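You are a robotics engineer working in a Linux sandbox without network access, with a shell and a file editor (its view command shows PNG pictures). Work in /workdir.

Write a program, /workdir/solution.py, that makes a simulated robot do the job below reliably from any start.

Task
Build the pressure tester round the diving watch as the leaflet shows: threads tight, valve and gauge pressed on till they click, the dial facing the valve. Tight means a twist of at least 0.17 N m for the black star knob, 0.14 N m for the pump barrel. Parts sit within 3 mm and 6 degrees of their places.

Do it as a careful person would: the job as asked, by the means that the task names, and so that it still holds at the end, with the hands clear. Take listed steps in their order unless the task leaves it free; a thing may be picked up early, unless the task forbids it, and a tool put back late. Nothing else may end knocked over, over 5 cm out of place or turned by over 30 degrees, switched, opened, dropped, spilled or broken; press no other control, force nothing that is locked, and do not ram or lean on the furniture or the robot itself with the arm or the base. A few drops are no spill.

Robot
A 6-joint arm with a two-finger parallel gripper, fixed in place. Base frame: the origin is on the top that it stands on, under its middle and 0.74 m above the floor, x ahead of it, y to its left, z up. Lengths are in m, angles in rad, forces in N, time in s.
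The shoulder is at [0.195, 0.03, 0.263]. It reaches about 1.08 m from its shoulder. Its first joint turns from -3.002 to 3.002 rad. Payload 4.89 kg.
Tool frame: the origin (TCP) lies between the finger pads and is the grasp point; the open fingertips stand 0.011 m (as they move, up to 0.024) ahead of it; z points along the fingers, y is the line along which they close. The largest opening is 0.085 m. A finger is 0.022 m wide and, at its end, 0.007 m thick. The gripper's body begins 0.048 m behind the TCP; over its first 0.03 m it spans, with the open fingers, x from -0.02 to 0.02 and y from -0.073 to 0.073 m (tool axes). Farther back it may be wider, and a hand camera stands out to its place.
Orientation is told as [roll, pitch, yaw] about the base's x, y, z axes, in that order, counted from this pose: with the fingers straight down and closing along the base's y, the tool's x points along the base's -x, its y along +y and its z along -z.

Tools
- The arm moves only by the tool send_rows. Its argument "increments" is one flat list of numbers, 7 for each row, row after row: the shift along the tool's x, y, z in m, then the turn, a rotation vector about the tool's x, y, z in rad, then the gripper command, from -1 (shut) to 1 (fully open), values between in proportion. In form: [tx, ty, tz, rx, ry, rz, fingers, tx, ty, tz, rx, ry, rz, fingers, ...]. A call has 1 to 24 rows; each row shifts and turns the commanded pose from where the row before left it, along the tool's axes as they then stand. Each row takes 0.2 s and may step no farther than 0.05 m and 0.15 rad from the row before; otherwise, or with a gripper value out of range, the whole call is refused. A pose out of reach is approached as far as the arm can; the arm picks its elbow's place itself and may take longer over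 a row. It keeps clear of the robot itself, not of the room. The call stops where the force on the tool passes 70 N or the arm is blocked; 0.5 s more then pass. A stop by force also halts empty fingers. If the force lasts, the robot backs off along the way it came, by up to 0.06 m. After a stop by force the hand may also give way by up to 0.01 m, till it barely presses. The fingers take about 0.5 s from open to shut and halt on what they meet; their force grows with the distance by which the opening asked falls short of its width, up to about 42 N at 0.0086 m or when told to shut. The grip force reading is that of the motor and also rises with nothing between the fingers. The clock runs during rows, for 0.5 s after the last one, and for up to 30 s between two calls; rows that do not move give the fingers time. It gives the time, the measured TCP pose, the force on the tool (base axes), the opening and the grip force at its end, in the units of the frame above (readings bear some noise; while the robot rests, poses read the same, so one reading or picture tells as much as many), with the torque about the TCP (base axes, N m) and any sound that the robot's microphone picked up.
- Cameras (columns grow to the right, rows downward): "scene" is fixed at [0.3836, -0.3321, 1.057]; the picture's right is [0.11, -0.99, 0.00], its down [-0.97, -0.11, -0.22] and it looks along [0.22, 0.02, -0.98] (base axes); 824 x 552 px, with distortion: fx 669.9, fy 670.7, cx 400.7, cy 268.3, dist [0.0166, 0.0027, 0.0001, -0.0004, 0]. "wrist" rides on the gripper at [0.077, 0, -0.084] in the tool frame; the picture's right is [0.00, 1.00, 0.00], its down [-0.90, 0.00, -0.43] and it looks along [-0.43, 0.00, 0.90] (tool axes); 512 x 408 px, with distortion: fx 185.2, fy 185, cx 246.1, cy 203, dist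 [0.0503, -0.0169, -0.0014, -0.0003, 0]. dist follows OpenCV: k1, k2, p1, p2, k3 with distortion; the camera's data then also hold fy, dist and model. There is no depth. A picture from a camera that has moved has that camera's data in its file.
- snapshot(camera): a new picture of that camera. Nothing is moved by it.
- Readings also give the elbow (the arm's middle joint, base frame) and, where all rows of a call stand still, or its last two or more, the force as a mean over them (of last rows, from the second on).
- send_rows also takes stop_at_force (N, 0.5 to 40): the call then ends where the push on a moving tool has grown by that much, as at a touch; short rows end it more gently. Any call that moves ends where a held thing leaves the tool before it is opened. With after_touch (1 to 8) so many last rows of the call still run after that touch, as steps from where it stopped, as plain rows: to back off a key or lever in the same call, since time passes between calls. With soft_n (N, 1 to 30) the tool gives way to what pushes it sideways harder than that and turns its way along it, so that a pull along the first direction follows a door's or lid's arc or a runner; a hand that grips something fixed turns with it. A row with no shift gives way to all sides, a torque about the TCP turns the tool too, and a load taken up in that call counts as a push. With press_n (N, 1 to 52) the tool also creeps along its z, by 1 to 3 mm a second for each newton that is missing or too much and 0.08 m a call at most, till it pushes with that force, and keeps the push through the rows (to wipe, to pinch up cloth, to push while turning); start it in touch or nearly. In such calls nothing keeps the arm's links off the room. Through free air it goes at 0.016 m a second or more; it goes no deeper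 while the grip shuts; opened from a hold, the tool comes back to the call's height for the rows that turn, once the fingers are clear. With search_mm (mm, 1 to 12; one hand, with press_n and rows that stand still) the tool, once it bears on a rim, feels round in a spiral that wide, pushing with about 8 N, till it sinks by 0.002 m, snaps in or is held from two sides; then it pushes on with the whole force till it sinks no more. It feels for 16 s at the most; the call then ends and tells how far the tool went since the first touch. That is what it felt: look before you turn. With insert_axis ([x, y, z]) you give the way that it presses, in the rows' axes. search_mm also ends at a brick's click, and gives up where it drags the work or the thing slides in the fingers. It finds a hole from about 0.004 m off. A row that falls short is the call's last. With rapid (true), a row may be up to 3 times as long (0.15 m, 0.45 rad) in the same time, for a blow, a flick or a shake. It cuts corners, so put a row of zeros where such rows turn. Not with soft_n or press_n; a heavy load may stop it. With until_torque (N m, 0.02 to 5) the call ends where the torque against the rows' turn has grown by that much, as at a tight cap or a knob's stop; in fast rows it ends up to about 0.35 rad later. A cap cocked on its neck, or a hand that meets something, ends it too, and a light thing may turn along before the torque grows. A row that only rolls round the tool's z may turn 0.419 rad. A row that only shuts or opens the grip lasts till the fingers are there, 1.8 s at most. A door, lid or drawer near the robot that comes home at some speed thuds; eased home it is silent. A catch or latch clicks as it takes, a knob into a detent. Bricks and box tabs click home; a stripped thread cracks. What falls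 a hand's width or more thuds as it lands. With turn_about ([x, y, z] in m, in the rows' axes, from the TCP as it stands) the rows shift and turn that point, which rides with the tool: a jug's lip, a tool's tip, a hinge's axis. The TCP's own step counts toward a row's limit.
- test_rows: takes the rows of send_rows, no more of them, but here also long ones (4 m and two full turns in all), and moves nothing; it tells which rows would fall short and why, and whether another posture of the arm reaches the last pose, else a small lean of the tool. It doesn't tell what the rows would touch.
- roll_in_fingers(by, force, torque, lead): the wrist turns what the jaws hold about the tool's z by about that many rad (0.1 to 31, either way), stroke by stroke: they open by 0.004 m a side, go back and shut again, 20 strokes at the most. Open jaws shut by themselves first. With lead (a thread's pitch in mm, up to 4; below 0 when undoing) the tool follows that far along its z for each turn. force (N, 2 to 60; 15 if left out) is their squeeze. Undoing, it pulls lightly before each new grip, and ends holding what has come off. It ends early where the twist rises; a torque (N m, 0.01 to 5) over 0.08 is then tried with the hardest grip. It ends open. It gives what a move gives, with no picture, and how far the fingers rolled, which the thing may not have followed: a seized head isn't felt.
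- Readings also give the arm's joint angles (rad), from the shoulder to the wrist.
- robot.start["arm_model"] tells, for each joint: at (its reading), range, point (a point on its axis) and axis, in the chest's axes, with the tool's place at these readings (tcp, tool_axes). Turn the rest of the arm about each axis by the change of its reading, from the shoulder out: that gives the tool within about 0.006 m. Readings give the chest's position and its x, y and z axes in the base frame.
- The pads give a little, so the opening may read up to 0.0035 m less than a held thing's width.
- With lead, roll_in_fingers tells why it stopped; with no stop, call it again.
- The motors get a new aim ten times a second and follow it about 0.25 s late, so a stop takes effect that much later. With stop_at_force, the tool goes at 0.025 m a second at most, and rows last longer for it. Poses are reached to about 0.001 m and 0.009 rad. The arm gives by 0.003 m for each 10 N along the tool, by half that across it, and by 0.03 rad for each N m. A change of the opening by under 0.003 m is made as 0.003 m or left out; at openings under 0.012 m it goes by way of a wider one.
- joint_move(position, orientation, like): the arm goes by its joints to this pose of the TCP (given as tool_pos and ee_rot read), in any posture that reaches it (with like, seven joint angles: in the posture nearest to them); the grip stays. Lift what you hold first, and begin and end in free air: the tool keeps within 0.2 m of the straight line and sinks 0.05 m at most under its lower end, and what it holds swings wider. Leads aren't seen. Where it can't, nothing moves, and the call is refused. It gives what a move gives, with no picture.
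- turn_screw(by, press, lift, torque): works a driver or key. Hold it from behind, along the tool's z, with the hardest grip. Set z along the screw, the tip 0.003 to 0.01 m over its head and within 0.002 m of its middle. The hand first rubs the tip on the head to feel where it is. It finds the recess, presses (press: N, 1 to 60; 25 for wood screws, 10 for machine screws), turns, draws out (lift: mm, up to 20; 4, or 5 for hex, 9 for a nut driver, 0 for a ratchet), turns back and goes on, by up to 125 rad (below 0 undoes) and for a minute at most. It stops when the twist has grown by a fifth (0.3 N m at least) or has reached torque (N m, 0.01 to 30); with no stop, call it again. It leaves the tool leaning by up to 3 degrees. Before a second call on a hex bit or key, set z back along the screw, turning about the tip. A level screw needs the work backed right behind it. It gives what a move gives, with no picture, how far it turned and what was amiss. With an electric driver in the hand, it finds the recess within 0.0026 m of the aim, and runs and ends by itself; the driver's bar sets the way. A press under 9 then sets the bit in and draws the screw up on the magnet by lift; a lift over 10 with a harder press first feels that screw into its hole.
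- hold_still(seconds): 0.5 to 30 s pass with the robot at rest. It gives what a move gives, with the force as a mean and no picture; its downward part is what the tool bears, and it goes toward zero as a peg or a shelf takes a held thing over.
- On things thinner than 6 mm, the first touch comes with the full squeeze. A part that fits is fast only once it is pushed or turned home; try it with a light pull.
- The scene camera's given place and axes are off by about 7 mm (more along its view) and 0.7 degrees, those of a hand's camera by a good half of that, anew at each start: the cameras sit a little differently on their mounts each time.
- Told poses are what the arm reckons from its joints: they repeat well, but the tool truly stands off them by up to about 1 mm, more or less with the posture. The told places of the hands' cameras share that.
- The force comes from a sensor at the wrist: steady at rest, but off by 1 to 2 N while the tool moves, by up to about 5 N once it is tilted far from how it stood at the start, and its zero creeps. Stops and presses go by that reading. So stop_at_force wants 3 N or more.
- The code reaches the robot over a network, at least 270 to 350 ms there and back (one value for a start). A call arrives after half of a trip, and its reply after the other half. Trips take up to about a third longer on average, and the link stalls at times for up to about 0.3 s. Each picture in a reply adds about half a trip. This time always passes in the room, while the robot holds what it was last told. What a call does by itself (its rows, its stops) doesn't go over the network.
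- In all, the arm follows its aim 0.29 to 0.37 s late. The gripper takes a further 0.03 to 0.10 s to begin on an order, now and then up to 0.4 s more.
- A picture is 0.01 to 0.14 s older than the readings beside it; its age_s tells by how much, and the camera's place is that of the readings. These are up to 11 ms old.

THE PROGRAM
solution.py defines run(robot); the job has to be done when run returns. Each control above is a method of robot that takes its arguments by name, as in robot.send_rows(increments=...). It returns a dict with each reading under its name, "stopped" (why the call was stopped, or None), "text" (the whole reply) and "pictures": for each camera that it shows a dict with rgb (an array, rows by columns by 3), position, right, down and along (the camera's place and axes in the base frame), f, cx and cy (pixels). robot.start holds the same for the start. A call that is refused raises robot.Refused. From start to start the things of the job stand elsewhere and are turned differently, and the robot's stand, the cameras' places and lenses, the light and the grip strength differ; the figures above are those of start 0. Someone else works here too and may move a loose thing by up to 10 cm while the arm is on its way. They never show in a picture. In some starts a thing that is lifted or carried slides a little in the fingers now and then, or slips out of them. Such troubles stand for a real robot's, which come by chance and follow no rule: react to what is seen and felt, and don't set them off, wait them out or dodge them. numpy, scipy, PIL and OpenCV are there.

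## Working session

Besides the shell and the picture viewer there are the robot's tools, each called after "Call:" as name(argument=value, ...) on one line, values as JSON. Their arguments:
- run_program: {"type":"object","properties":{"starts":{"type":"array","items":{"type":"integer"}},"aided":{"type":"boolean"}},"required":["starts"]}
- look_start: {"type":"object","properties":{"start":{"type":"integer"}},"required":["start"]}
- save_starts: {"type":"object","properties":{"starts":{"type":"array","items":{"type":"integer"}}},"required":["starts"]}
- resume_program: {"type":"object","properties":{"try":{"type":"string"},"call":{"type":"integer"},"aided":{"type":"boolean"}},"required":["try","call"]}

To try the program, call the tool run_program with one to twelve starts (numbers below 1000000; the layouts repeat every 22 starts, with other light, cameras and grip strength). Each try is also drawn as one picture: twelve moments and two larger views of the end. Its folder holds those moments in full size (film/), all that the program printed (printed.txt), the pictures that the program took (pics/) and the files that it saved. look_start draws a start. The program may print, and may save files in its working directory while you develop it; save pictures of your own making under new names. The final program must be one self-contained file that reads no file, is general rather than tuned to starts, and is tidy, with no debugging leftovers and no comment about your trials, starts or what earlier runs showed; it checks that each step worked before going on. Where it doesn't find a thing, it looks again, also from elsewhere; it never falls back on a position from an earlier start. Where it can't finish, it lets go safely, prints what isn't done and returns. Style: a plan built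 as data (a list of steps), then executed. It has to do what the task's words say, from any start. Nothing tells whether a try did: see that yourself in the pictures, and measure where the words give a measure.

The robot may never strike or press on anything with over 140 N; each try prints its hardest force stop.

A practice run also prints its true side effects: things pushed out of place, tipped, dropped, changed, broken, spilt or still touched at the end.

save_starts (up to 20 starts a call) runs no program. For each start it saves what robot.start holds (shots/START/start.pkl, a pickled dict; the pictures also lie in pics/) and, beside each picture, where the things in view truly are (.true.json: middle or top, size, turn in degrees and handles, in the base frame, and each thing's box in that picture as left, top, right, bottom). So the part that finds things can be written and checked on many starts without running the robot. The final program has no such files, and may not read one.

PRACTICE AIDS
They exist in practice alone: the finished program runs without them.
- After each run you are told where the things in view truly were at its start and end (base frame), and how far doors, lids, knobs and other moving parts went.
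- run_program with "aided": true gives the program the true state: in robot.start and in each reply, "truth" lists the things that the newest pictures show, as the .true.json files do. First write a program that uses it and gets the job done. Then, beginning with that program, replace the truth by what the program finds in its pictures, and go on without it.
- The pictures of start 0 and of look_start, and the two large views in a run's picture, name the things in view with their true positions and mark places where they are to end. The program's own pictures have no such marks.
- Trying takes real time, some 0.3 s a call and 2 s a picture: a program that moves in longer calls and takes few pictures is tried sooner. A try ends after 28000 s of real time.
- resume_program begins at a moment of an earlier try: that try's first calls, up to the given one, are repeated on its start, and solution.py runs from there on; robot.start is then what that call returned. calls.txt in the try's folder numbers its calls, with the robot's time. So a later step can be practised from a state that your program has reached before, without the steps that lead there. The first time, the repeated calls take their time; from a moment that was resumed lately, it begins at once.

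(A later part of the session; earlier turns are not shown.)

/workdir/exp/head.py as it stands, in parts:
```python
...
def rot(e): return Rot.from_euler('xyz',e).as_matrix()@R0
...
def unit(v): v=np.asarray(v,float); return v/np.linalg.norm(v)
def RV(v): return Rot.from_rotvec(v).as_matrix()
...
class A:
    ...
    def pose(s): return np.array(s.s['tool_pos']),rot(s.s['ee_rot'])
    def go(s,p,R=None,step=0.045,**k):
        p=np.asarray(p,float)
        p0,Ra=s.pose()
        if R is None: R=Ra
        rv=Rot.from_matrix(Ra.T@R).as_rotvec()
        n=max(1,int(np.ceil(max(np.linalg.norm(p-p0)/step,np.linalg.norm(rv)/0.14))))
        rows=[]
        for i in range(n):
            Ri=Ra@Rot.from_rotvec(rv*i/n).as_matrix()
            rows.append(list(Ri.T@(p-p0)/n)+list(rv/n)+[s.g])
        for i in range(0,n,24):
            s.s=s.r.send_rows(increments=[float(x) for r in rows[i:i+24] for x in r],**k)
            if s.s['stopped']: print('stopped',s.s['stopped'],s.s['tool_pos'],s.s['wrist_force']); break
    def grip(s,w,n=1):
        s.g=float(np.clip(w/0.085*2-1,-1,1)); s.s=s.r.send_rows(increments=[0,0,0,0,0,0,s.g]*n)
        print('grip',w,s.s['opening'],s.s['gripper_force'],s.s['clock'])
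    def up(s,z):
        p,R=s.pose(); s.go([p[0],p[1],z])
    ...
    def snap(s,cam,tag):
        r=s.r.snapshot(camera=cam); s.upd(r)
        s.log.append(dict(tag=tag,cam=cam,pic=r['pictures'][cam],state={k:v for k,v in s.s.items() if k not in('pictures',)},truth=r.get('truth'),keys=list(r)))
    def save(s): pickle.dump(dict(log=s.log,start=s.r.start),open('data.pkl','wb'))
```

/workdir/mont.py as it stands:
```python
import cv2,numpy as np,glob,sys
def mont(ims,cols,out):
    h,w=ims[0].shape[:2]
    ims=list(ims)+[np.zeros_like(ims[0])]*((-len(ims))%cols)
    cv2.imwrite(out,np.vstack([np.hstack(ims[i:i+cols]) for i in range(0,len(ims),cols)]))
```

```bash
cd /workdir; python3 - <<'EOF'
s=open('exp/head.py').read()
s=s.replace("            if s.s['stopped']: print(","            for k_ in s.s:\n                if 'reach' in k_: print(k_,s.s[k_])\n            if s.s['stopped']: print(")
open('exp/head.py','w').write(s)
import json,pickle
for t in json.load(open('shots/36/pics/000_scene.true.json'))['things']: print(t['name'],t['centre'],t['yaw'],t['tilt'],t['foot_top_z'])
print(pickle.load(open('shots/36/start.pkl','rb'))['pictures']['scene']['along'])
EOF
cat exp/head.py > solution.py; cat >> solution.py <<'EOF'
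def tip(w): return 0.011+np.sqrt(0.05715**2-(w/2-0.0049)**2)-0.0432
def run(robot):
    a=A(robot); sc=robot.start['pictures']['scene']
    try:
        D=rot([0,0,0]); H=[0.12,-0.72,0.3]
        a.go(H,D)
        a.snap('wrist','over')
        def axes(z,x):
            z=unit(z); x=unit(x-z*(x@z)); return np.stack([x,np.cross(z,x),z],1)
        al=sc['along']; zt=np.array([0,0,-1.]); zt=unit(zt-al*(zt@al))
        side=np.cross(al,zt)
        if side[0]>0: side=-side
        P=sc['position']+al*0.5+zt*0.09
        Rs=axes(zt,side)
        print(robot.test_rows(increments=[0,0,0.05,0,0,0,1]))
        print(robot.test_rows(increments=[0,0,0.05,0,0,0,1,0,-0.9,0,0,0,0,1]))
        a.go(P,Rs); a.grip(0.06); a.snap('scene','handside')
        Rf=axes(zt,al); a.go(P,Rf)
        for w in (0.085,0.06,0.03,0.0):
            a.grip(w); a.snap('scene','hand%g'%w); a.snap('wrist','hand%g'%w)
        a.go(H,D)
        P=sc['position']+al*0.27
        for name,w,squeeze,depth,yaw in (('black seal ring',0.06,0.002,0.006,0.0),('orange lip seal',0.06,0.002,0.006,0),('watch stand',0.037,0.004,0.008,0),('diving watch',0.037,0.004,0.009,0),('black star knob',0.024,0.005,0.008,0),('chamber lid',0.022,0.008,0.022,0),('pump plunger',0.028,0.005,0.012,0),('pump barrel',0.023,0.006,0.019,None),('red bleed valve',0.014,0.005,0.011,None),('pressure gauge',0.05,0.005,0.015,None)):
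            t=a.T.get(name)
            if t is None: print('no',name); continue
            c=np.array(t['centre']); 
            a.go([c[0],c[1],0.2],D); a.snap('wrist','above '+name); t=a.T[name]; c=np.array(t['centre']); top=t['foot_top_z'][1]
            print(name,t)
            if name in ('chamber lid','pump barrel','red bleed valve','pressure gauge'): continue
            R=rot([0,0,yaw]); a.grip(min(0.085,w+0.014))
            z=top-depth+tip(w)
            a.go([c[0],c[1],z+0.03],R); a.snap('wrist','pre '+name); t=a.T[name]; print(t['centre'],t['tilt']); c=np.array(t['centre'])
            a.go([c[0],c[1],z],R,stop_at_force=5)
            a.grip(w-squeeze); a.up(0.25); a.snap('wrist','held '+name)
            a.go(H,D)
            a.go(P-zt*0.02,Rf); a.snap('scene','front '+name)
            Ru=RV(side*0.7)@Rf
            if Ru[2,2]<Rf[2,2]: Ru=RV(-side*0.7)@Rf
            a.go(P-Ru[:,2]*0.02,Ru); a.snap('scene','under '+name); print(a.s['opening'])
            a.go(H,D); a.go([c[0],c[1],0.2],R); a.go([c[0],c[1],z+0.02],R); a.go([c[0],c[1],z],R,stop_at_force=4); a.grip(min(0.085,w+0.014)); a.up(0.2)
    finally: a.save()
EOF
```

```text
tester base [0.237, -0.48, 0.067] -90.0 0 [0.0, 0.133]
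black seal ring [0.222, -0.21, 0.019] -90.0 0 [0.016, 0.021]
watch stand [0.119, -0.497, 0.02] -34.0 0 [0.0, 0.039]
diving watch [0.338, -0.185, 0.015] -36.0 0 [0.008, 0.021]
clear cylinder [0.413, -0.363, 0.048] -43.0 0 [0.008, 0.088]
orange lip seal [0.083, -0.374, 0.006] -99.0 0 [0.0, 0.012]
chamber lid [0.244, -0.704, 0.034] 59.0 12 [0.008, 0.06]
pump plunger [0.368, -0.77, 0.053] 118.0 0 [0.008, 0.098]
black star knob [0.449, -0.51, 0.008] 102.0 0 [0.0, 0.016]
black star knob [0.455, -0.441, 0.008] 86.0 0 [0.0, 0.016]
black star knob [0.079, -0.645, 0.008] 17.0 0 [0.0, 0.016]
pressure gauge [0.485, -0.786, 0.01] -103.0 90 [0.0, 0.02]
red bleed valve [0.425, -0.723, 0.015] -173.0 87 [0.007, 0.023]
pump barrel [0.349, -0.47, 0.016] -171.0 95 [0.0, 0.033]
knob board [0.39, -0.48, 0.004] -94.0 0 [0.0, 0.008]
pump board [0.305, -0.704, 0.022] -90.0 0 [0.0, 0.044]
[ 0.3537  0.645  -0.6774]
```

Call:
run_program(starts=[36], aided=true)

```text
start 36: the program ran to its end; ended at 250 s after 149 calls; force stops 0; side effects: none; picture: runs/007_start36/film.png
truly, at the start (base frame, m): tester base middle [0.237, -0.48, 0.067], turned -90.0 degrees; black seal ring middle [0.222, -0.21, 0.019], turned -90.0 degrees; watch stand middle [0.119, -0.497, 0.02], turned -34.0 degrees; diving watch middle [0.338, -0.185, 0.015], turned -36.0 degrees; clear cylinder middle [0.413, -0.363, 0.048], turned -43.0 degrees; orange lip seal middle [0.083, -0.374, 0.006], turned -99.0 degrees; chamber lid middle [0.244, -0.704, 0.034], turned 59.0 degrees; pump plunger middle [0.368, -0.77, 0.053], turned 118.0 degrees; black star knob middle [0.449, -0.51, 0.008], turned 102.0 degrees; black star knob middle [0.455, -0.441, 0.008], turned 86.0 degrees; black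 star knob middle [0.079, -0.645, 0.008], turned 17.0 degrees; pressure gauge middle [0.485, -0.786, 0.01], turned -103.0 degrees; red bleed valve middle [0.425, -0.723, 0.015], turned -173.0 degrees; pump barrel middle [0.349, -0.47, 0.016], turned -171.0 degrees; knob board middle [0.39, -0.48, 0.004], turned -94.0 degrees; pump board middle [0.305, -0.704, 0.022], turned -90.0 degrees
truly, at the end (base frame, m): tester base middle [0.237, -0.48, 0.067], turned -90.0 degrees; black seal ring middle [0.222, -0.21, 0.019], turned -90.0 degrees; watch stand middle [0.119, -0.496, 0.02], turned -39.0 degrees; diving watch middle [0.339, -0.184, 0.015], turned -29.0 degrees; clear cylinder middle [0.413, -0.363, 0.048], turned -43.0 degrees; orange lip seal middle [0.083, -0.374, 0.006], turned -99.0 degrees; chamber lid middle [0.244, -0.704, 0.034], turned 59.0 degrees; pump plunger middle [0.368, -0.769, 0.053], turned 118.0 degrees; black star knob middle [0.448, -0.51, 0.008], turned 105.0 degrees; black star knob middle [0.455, -0.441, 0.008], turned 86.0 degrees; black star knob middle [0.079, -0.645, 0.008], turned 17.0 degrees; pressure gauge middle [0.485, -0.786, 0.01], turned -103.0 degrees; red bleed valve middle [0.424, -0.722, 0.015], turned 112.0 degrees; pump barrel middle [0.349, -0.47, 0.016], turned -171.0 degrees; ratchet wheel middle [0.412, -0.898, 0.014], turned -90.0 degrees; escape wheel middle [0.352, -0.898, 0.029], turned -90.0 degrees
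nd (1 is at the shoulder); short by 0.013 m and 0.07 rad)
0.0364
grip 0.051 0.0511 0.2 125.2
diving watch {'name': 'diving watch', 'centre': [0.338, -0.185, 0.015], 'size': [0.041, 0.037, 0.013], 'yaw': -36.0, 'tilt': 0, 'foot_top_z': [0.008, 0.021]}
grip 0.051 0.0511 0.1 131.4
[0.338, -0.185, 0.015] 0
stopped stopped in row 1: the force on the tool changed by as much as was asked; the commanded pose now lies on the row's line, as far along as the tool got [0.3379, -0.1854, 0.0366] [0.0, 0.2, 1.2]
grip 0.033 0.0347 5.1 138.4
stopped stopped in row 4: the held thing left the tool; the commanded pose is now the measured one [0.3373, -0.1868, 0.1767] [-0.1, 0.3, -0.4]
out of reach, approached as far as the arm can row 16 (row 16: joint 3 at its end (1 is at the shoulder); short by 0.012 m and 0.07 rad)
0.0329
stopped stopped in row 1: the force on the tool changed by as much as was asked; the commanded pose now lies on the row's line, as far along as the tool got [0.3386, -0.1848, 0.0442] [0.2, 0.4, 0.0]
grip 0.051 0.0508 0.0 164.5
black star knob {'name': 'black star knob', 'centre': [0.449, -0.51, 0.008], 'size': [0.025, 0.025, 0.016], 'yaw': 102.0, 'tilt': 0, 'foot_top_z': [0.0, 0.016]}
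grip 0.038 0.0381 0.0 170.9
[0.449, -0.51, 0.008] 0
grip 0.019 0.0245 19.8 176.8
out of reach, approached as far as the arm can row 16 (row 16: joint 3 at its end (1 is at the shoulder); short by 0.013 m and 0.07 rad)
0.0245
grip 0.038 0.0385 0.0 201.4
chamber lid {'name': 'chamber lid', 'centre': [0.244, -0.704, 0.034], 'size': [0.1, 0.09, 0.034], 'yaw': 59.0, 'tilt': 12, 'foot_top_z': [0.008, 0.06]}
pump plunger {'name': 'pump plunger', 'centre': [0.368, -0.77, 0.053], 'size': [0.028, 0.028, 0.09], 'yaw': 118.0, 'tilt': 0, 'foot_top_z': [0.008, 0.098]}
grip 0.042 0.0423 0.1 210.1
[0.368, -0.77, 0.053] 0
grip 0.023 0.028 19.0 215.7
out of reach, approached as far as the arm can row 16 (row 16: joint 3 at its end (1 is at the shoulder); short by 0.015 m and 0.087 rad)
0.028
grip 0.042 0.0427 0.1 240.7
pump barrel {'name': 'pump barrel', 'centre': [0.349, -0.47, 0.016], 'size': [0.026, 0.025, 0.092], 'yaw': -171.0, 'tilt': 95, 'foot_top_z': [-0.001, 0.033]}
red bleed valve {'name': 'red bleed valve', 'centre': [0.424, -0.722, 0.015], 'size': [0.014, 0.014, 0.025], 'yaw': 112.0, 'tilt': 87, 'foot_top_z': [0.006, 0.024]}
pressure gauge {'name': 'pressure gauge', 'centre': [0.485, -0.786, 0.01], 'size': [0.05, 0.02, 0.069], 'yaw': -103.0, 'tilt': 90, 'foot_top_z': [0.0, 0.02]}
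```

```bash
cd /workdir; head -c 3000 runs/007_start36/printed.txt | cut -c1-420; cat > exp/plane.py <<'EOF'
import pickle,numpy as np,cv2
from scipy.spatial.transform import Rotation as Rot
R0=np.diag([-1.,1,-1])
def plane(e,ax,z0,z1,h,res,step,gamma=0.6):
    P=e['pic']; s=e['state']; R=Rot.from_euler('xyz',s['ee_rot']).as_matrix()@R0; p=np.array(s['tool_pos'])
    v,u=np.meshgrid(np.arange(-h,h,res)/1000,np.arange(z0,z1,res)/1000)
    X=p+(u[...,None]*np.array([0,0,1.])+v[...,None]*np.array(ax))@R.T
    C=(X-P['position'])@np.stack([P['right'],P['down'],P['along']],1)
    x=C[...,0]/C[...,2]; y=C[...,1]/C[...,2]; r2=x*x+y*y; k=1+P['dist'][0]*r2+P['dist'][1]*r2*r2
    im=cv2.remap(P['rgb'][...,::-1],(x*k*P['f']+P['cx']).astype('f4'),(y*k*P['fy']+P['cy']).astype('f4'),cv2.INTER_CUBIC)
    im=(255*(im/255.)**gamma).astype('u1').copy(); o=im.copy()
    if step:
      for a in range(z0,z1,step):
        cv2.line(im,(0,int((a-z0)/res)),(9999,int((a-z0)/res)),(255,200,0),1); cv2.putText(o,str(a),(0,int((a-z0)/res)),0,0.4,(0,0,255),1);cv2.putText(im,str(a),(0,int((a-z0)/res)),0,0.4,(0,0,255),1)
      for a in range(-h,h,step):
        cv2.line(im,(int((a+h)/res),0),(int((a+h)/res),9999),(255,200,0),1); cv2.putText(im,str(a),(int((a+h)/res),12),0,0.4,(0,0,255),1);cv2.putText(o,str(a),(int((a+h)/res),12),0,0.4,(0,0,255),1)
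    return cv2.addWeighted(im,.5,o,.5,0)
EOF
python3 -c "
import sys; sys.path.insert(0,'exp')
from plane import *
from mont import mont
d=pickle.load(open('runs/007_start36/data.pkl','rb'))
L={e['tag']:e for e in d['log'] if e['cam']=='scene'}
mont([plane(L['handside'],[1,0,0],-240,40,120,0.4,20),plane(L['hand0.085'],[0,1,0],-240,40,120,0.4,20),plane(L['hand0.06'],[0,1,0],-240,40,120,0.4,20),plane(L['hand0'],[0,1,0],-240,40,120,0.4,20)],2,'v/a.png')
"
```

```text
{'stopped': None, 'text': 'every row is in reach', 'every row is in reach': '', 'truth': [{'name': 'tester base', 'centre': [0.237, -0.48, 0.067], 'size': [0.19, 0.12, 0.133], 'yaw': -90.0, 'tilt': 0, 'foot_top_z': [0.0, 0.133]}, {'name': 'black seal ring', 'centre': [0.222, -0.21, 0.019], 'size': [0.061, 0.059, 0.005], 'yaw': -90.0, 'tilt': 0, 'foot_top_z': [0.016, 0.021]}, {'name': 'watch stand', 'centre': [0.119, 
{'stopped': None, 'text': 'would fall short: row 2 (row 2: joint 3 at its end (1 is at the shoulder); short by 0.727 m and 0.0 rad; no clear posture reaches the last pose from here)', 'would fall short': 'row 2 (row 2: joint 3 at its end (1 is at the shoulder); short by 0.727 m and 0.0 rad; no clear posture reaches the last pose from here)', 'truth': [{'name': 'tester base', 'centre': [0.237, -0.48, 0.067], 'size': [
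```

View /workdir/v/a.png

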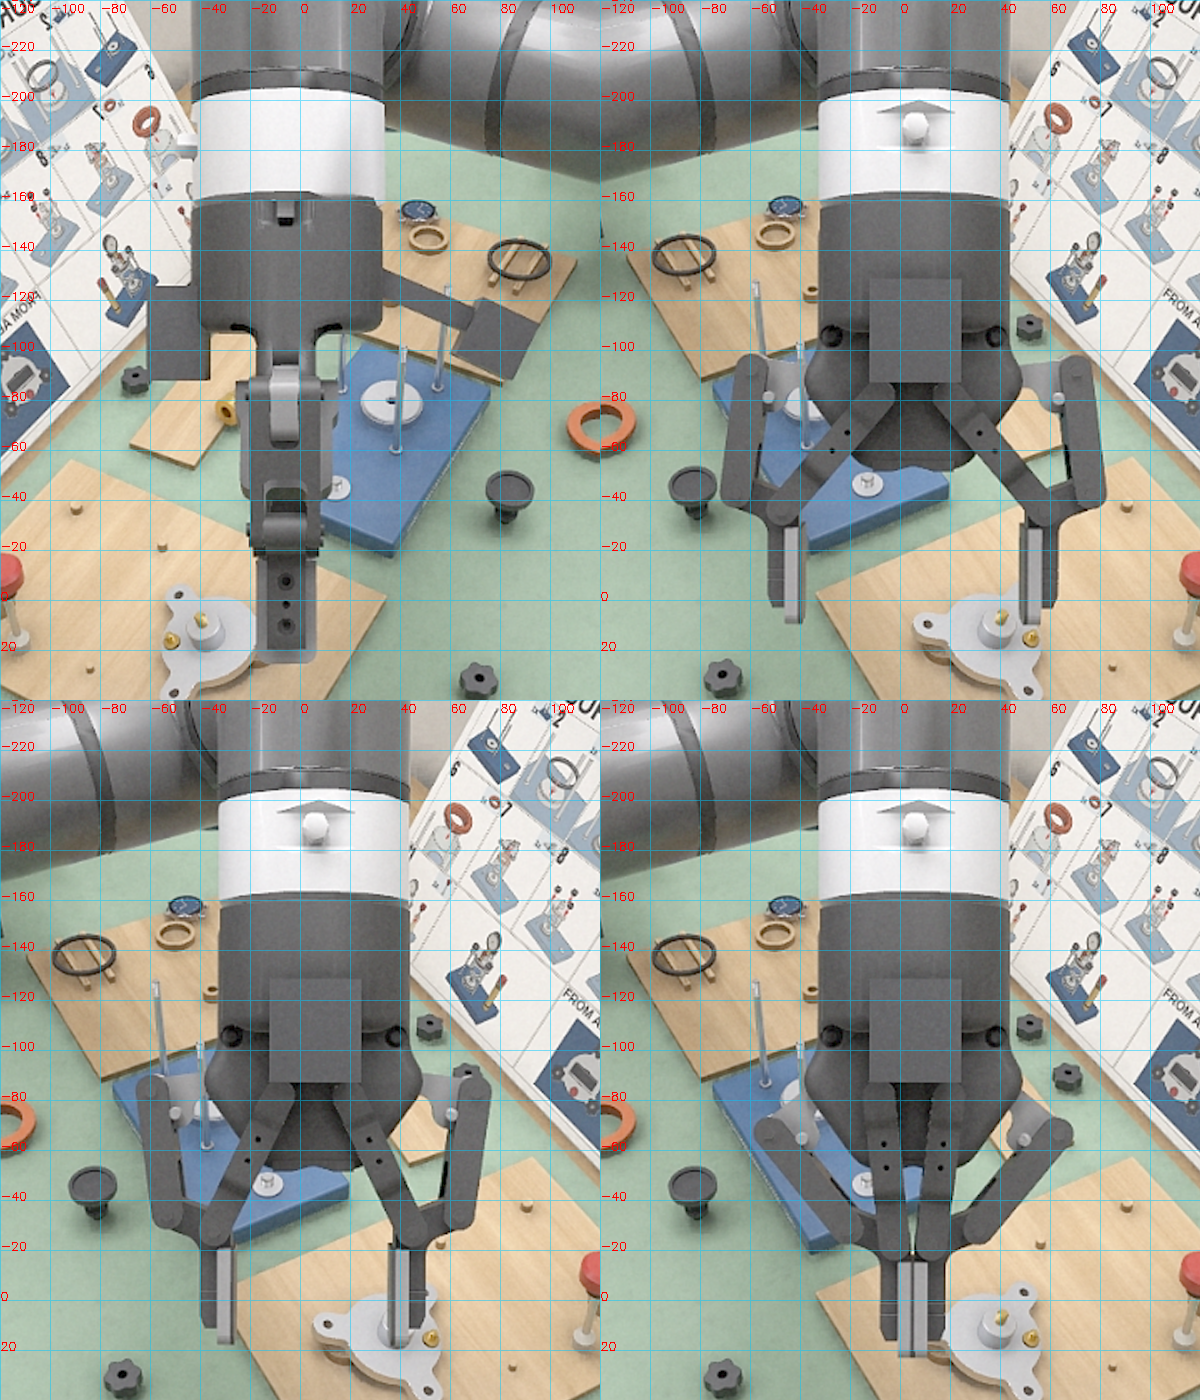

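```bash
cd /workdir; grep -v "^{'stopped\|'name'" runs/007_start36/printed.txt | cut -c1-200 | head -32; python3 -c "
import sys; sys.path.insert(0,'exp')
from plane import *
from mont import mont
d=pickle.load(open('runs/007_start36/data.pkl','rb'))
L={e['tag']:e for e in d['log'] if e['cam']=='scene'}
N=['black seal ring','orange lip seal','watch stand','black star knob','pump plunger']
o=[plane(L['front '+n],[0,1,0],0,70,40,0.2,0) for n in N[:4]]+[plane(L['under '+n],[0,1,0],-10,60,40,0.2,0) for n in N[:4]]+[plane(L['front pump plunger'],[0,1,0],a,a+70,40,0.2,0) for a in (0,50)]+[plane(L['under pump plunger'],[0,1,0],60,130,40,0.2,0)]
mont(o,4,'v/a.png')
"
```

```text
grip 0.06 0.0598 0.0 6.8
grip 0.085 0.0851 0.1 12.0
grip 0.06 0.0598 0.1 14.2
grip 0.03 0.0301 0.1 16.5
grip 0.0 0.0 30.5 18.8
grip 0.074 0.0745 0.1 29.2
out of reach, approached as far as the arm can row 4 (row 4: the arm would meet the robot's body; short by 0.033 m and 0.0 rad)
[0.222, -0.21, 0.019] 0
out of reach, approached as far as the arm can row 1 (row 1: the arm would meet the robot's body; short by 0.033 m and 0.0 rad)
grip 0.057999999999999996 0.0584 0.1 34.0
out of reach, approached as far as the arm can row 16 (row 16: joint 3 at its end (1 is at the shoulder); short by 0.012 m and 0.07 rad)
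0.0584
out of reach, approached as far as the arm can row 3 (row 3: the arm would meet the robot's body; short by 0.008 m and 0.0 rad)
out of reach, approached as far as the arm can row 1 (row 1: the arm would meet the robot's body; short by 0.032 m and 0.0 rad)
grip 0.074 0.0745 0.0 59.1
out of reach, approached as far as the arm can row 5 (row 5: the arm would meet the robot's body; short by 0.015 m and 0.0 rad)
grip 0.074 0.0745 0.0 64.3
out of reach, approached as far as the arm can row 1 (row 1: the arm would meet the robot's body; short by 0.032 m and 0.0 rad)
[0.083, -0.374, 0.006] 0
out of reach, approached as far as the arm can row 1 (row 1: the arm would meet the robot's body; short by 0.041 m and 0.0 rad)
grip 0.057999999999999996 0.0584 0.0 68.5
out of reach, approached as far as the arm can row 16 (row 16: joint 3 at its end (1 is at the shoulder); short by 0.011 m and 0.052 rad)
0.0584
out of reach, approached as far as the arm can row 9 (row 9: the arm would meet the robot's body; short by 0.018 m and 0.0 rad)
out of reach, approached as far as the arm can row 1 (row 1: the arm would meet the robot's body; short by 0.027 m and 0.0 rad)
out of reach, approached as far as the arm can row 1 (row 1: the arm would meet the robot's body; short by 0.042 m and 0.0 rad)
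grip 0.074 0.0745 0.1 91.4
out of reach, approached as far as the arm can row 1 (row 1: the arm would meet the robot's body; short by 0.008 m and 0.0 rad)
grip 0.051 0.0511 0.1 96.0
[0.119, -0.497, 0.02] 0
grip 0.033 0.0364 18.9 101.7
out of reach, approached as far as the arm can row 16 (row 16: joint 3 at its end (1 is at the shoulder); short by 0.013 m and 0.07 rad)
```

View /workdir/v/a.png

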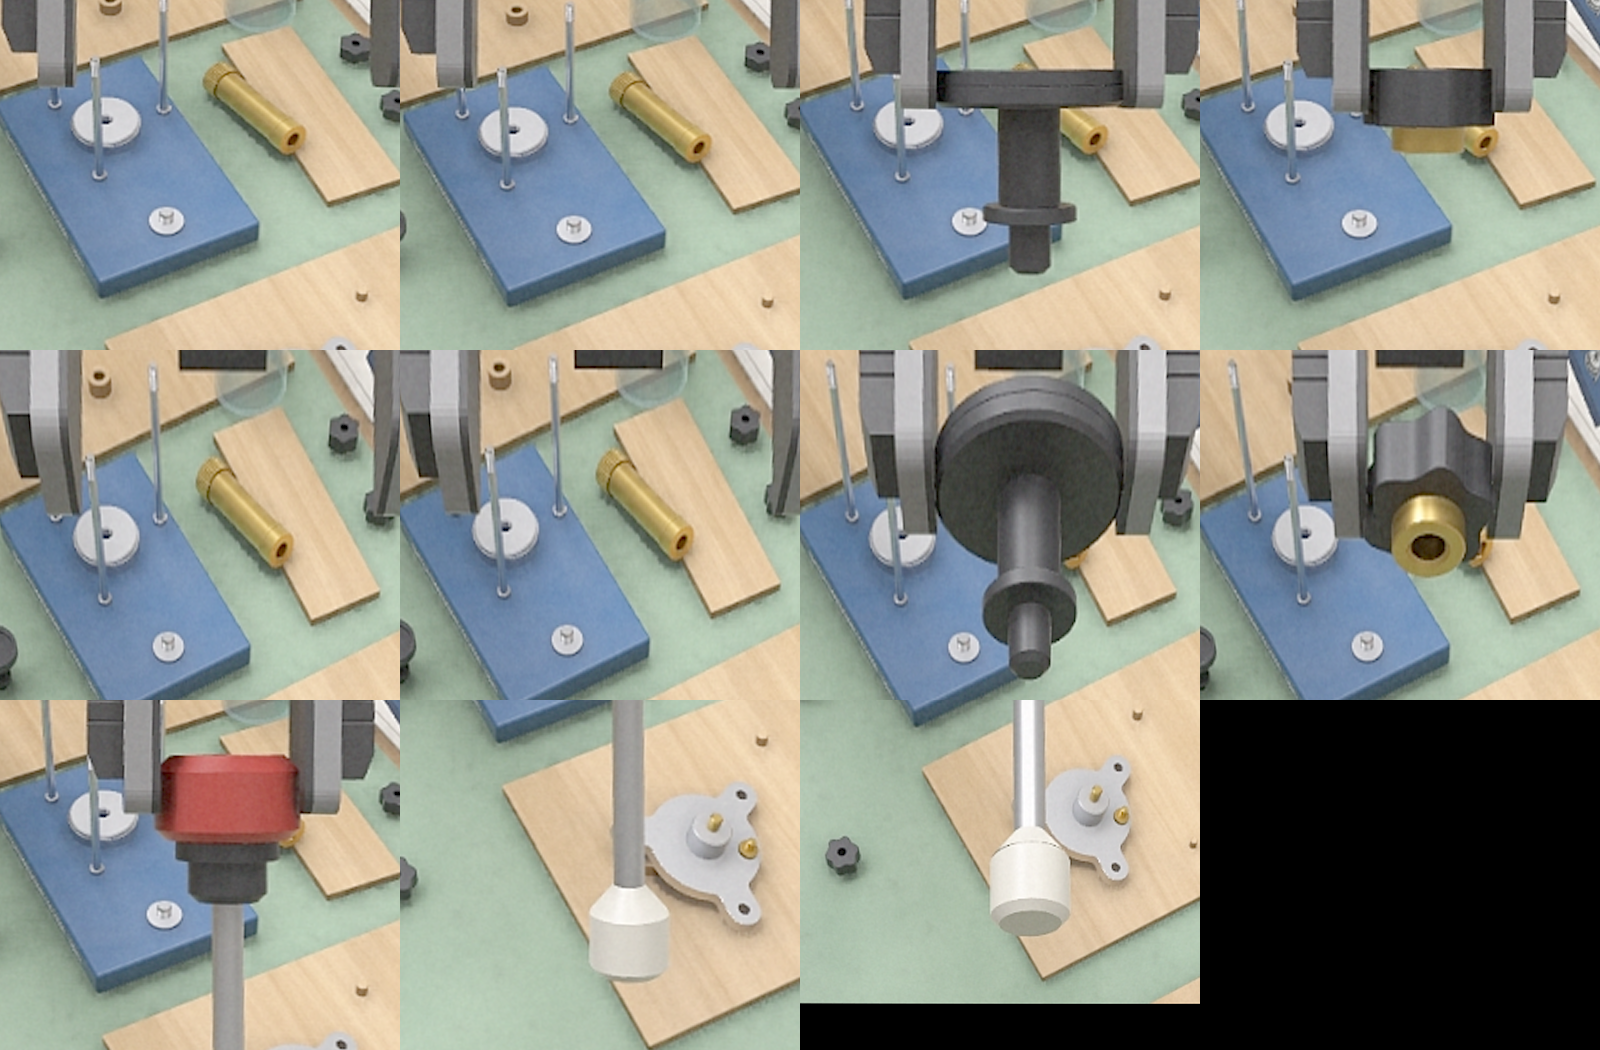

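```bash
cd /workdir
python3 -c "
import pickle,numpy as np,cv2
from mont import mont
o=[]
for i in (1,5,10,14,19,20,22,9,4,36,8,2):
    P=pickle.load(open(f'shots/{i}/start.pkl','rb'))['pictures']['scene']
    v,u=np.meshgrid(np.arange(0.3,-0.3,-0.0015),np.arange(0.3,-0.3,-0.0015))
    X=np.stack([u,v,u*0+0.1],-1)
    C=(X-P['position'])@np.stack([P['right'],P['down'],P['along']],1)
    x=C[...,0]/C[...,2]; y=C[...,1]/C[...,2]; r2=x*x+y*y; k=1+P['dist'][0]*r2+P['dist'][1]*r2*r2
    im=cv2.remap(P['rgb'][...,::-1],(x*k*P['f']+P['cx']).astype('f4'),(y*k*P['fy']+P['cy']).astype('f4'),cv2.INTER_CUBIC)
    im=(255*(im/255.)**0.6).astype('u1').copy()
    for a in range(-300,300,100):
        q=int((300-a)/1.5); cv2.line(im,(0,q),(999,q),(255,200,0),1); cv2.line(im,(q,0),(q,999),(255,200,0),1); cv2.putText(im,str(a),(0,q),0,0.4,(0,0,255),1); cv2.putText(im,str(a),(q,12),0,0.4,(0,0,255),1)
    cv2.putText(im,str(i),(30,40),0,1,(0,0,255),2); o.append(im)
mont(o,4,'v/a.png')
"
```

```text
(no output)
```

View /workdir/v/a.png

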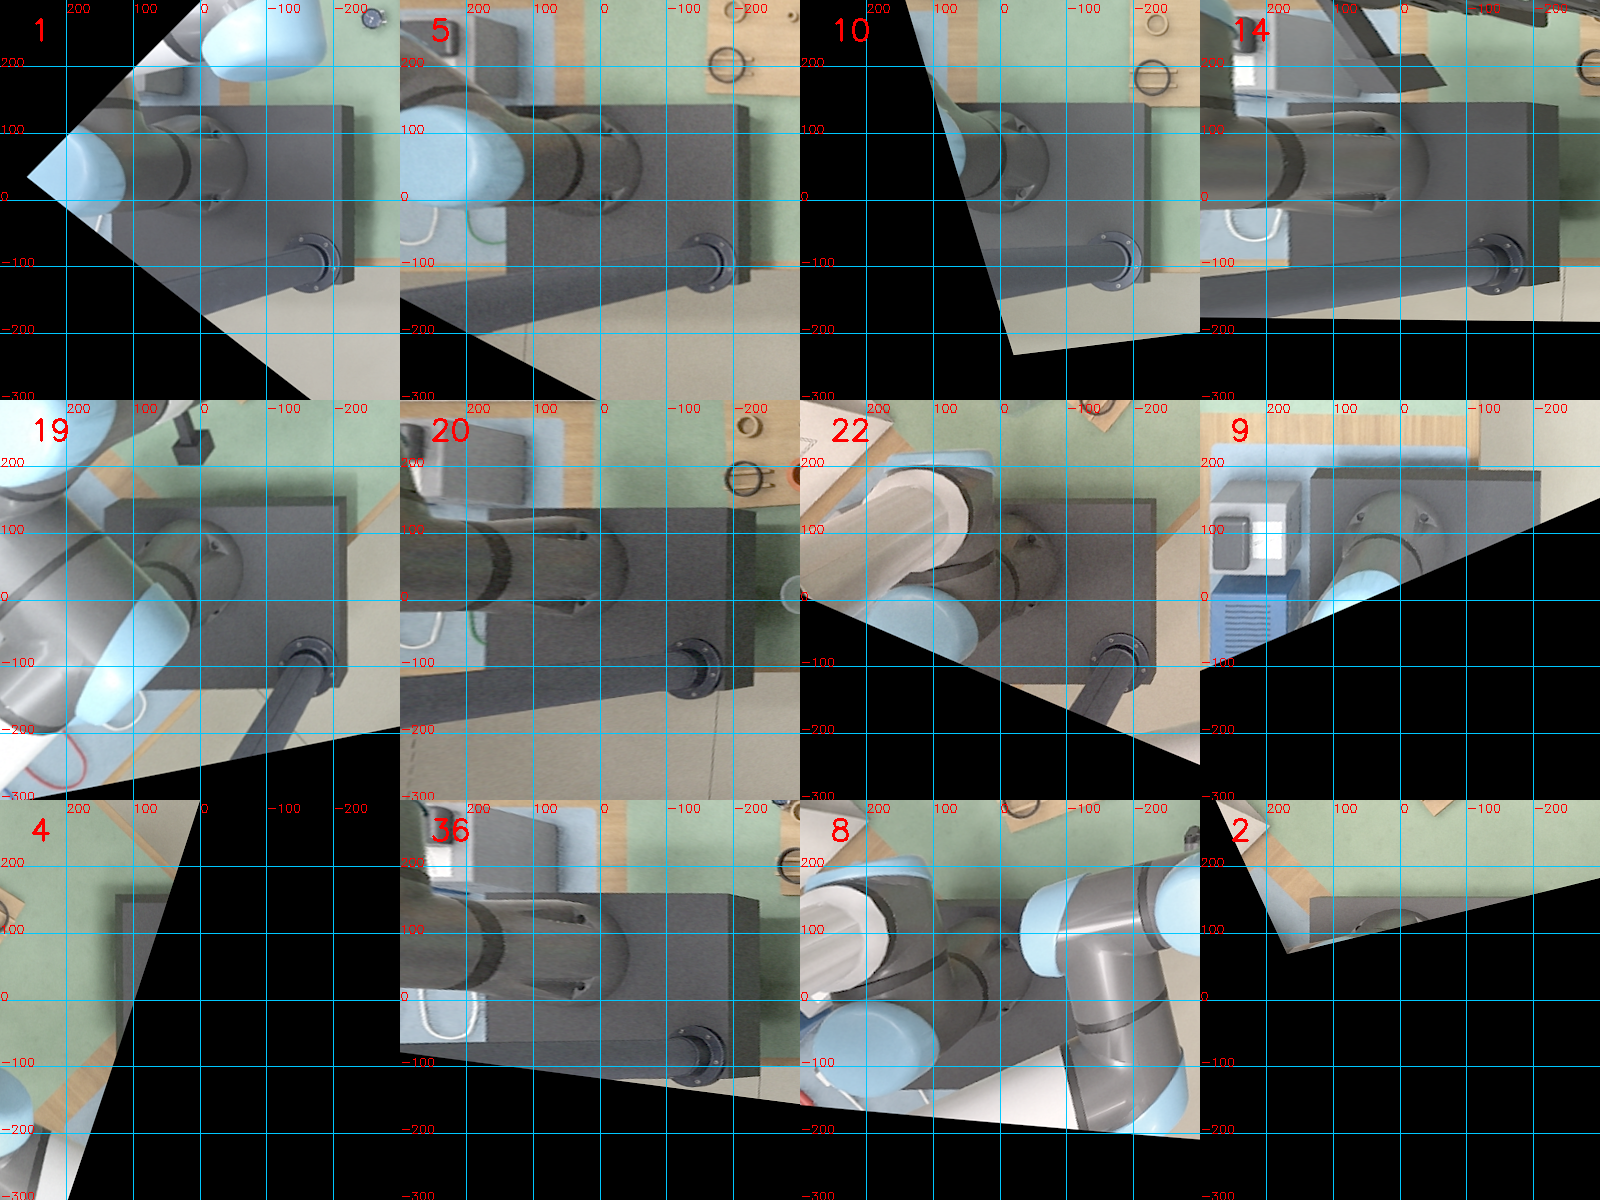

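```bash
cd /workdir; cat > exp/kin.py <<'EOF'
AX=np.array([0.06,0,0.263]); UP=np.array([0,0,1.])
LA,LB,LD,LW,LT=0.425,0.392,0.134,0.1,0.242
QLO=np.array([-2.967,-1.658,0.035,-1.152,-2.967,-3.054]); QHI=np.array([2.967,1.955,2.862,4.765,2.967,3.054])
def fk(q):
    q=np.atleast_2d(q); c=lambda a:np.cos(a)[:,None]; s=lambda a:np.sin(a)[:,None]
    e=np.stack([np.cos(q[:,0]),np.sin(q[:,0]),0*q[:,0]],1); n=np.cross(UP,e)
    ph=q[:,1]+q[:,2]-q[:,3]
    el=AX+LA*(s(q[:,1])*e+c(q[:,1])*UP); w1=el+LB*(s(q[:,1]+q[:,2])*e+c(q[:,1]+q[:,2])*UP)
    d=c(ph)*e-s(ph)*UP; u=s(ph)*e+c(ph)*UP; w2=w1+LD*n; W=w2+LW*d
    z=c(q[:,4])*n-s(q[:,4])*u; x=-d*c(q[:,5])+np.cross(z,-d)*s(q[:,5])
    return W+LT*z,np.stack([x,np.cross(z,x),z],2),dict(n=n,el=el,w1=w1,w2=w2,W=W,d=d,z=z)
def ik(p,R,sg=1):
    p=np.atleast_2d(p); R=R.reshape(-1,3,3); z=R[:,:,2]; W=p-LT*z-AX
    with np.errstate(invalid='ignore'):
        q1=np.arctan2(W[:,1],W[:,0])-np.arcsin(LD/np.hypot(W[:,0],W[:,1]))
        e=np.stack([np.cos(q1),np.sin(q1),0*q1],1); n=np.cross(UP,e)
        q5=sg*np.arccos((z*n).sum(1)); ph=np.arctan2(-sg*(z*e).sum(1),-sg*z[:,2])
        d=np.cos(ph)[:,None]*e-np.sin(ph)[:,None]*UP
        r=(W*e).sum(1)-LW*np.cos(ph); h=W[:,2]+LW*np.sin(ph)
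        q3=np.arccos((r*r+h*h-LA*LA-LB*LB)/(2*LA*LB)); q2=np.arctan2(r,h)-np.arctan2(LB*np.sin(q3),LA+LB*np.cos(q3))
        q4=(q2+q3-ph+1.335)%(2*np.pi)-1.335
        q6=np.arctan2((np.cross(z,-d)*R[:,:,0]).sum(1),(-d*R[:,:,0]).sum(1))
    return np.stack([q1,q2,q3,q4,q5,q6],1)
EOF
cat exp/head.py exp/kin.py > solution.py; cat >> solution.py <<'EOF'
def run(robot):
    a=A(robot); rng=np.random.default_rng(int(abs(robot.start['tool_pos'][0])*1e4))
    p,R=a.pose(); print(ik(p,R),robot.start['joint angles'])
    a.go([0.4,-0.35,0.36],rot([0,0,0]))
    p,R=a.pose(); q0=ik(p,R)[0]; out=[]
    t0=time.time()
    while len(out)<500:
        P=np.array([rng.uniform(-0.1,0.4),rng.uniform(-0.55,0.3),rng.uniform(0.01,0.3) if rng.random()<0.4 else rng.uniform(0.01,0.06)])
        az=rng.uniform(-np.pi,np.pi); Rt=RV(np.array([np.cos(az),np.sin(az),0])*rng.uniform(0,1.2))@rot([0,0,rng.uniform(-np.pi,np.pi)])
        q=ik(P,Rt)[0]
        if not (np.all(q>QLO+0.03) and np.all(q<QHI-0.03)): continue
        Q=q0+(q-q0)*np.linspace(0,1,25)[:,None]**0.7
        ps,Rs,_=fk(Q); rows=[]
        for i in range(24): rows+=list(Rs[i].T@(ps[i+1]-ps[i]))+list(Rot.from_matrix(Rs[i].T@Rs[i+1]).as_rotvec())+[1.0]
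        try: r=robot.test_rows(increments=[float(x) for x in rows])
        except robot.Refused as e: print(e); continue
        out.append((Q,r['text']))
    pickle.dump(out,open('data.pkl','wb'))
EOF
```

```text
(no output)
```

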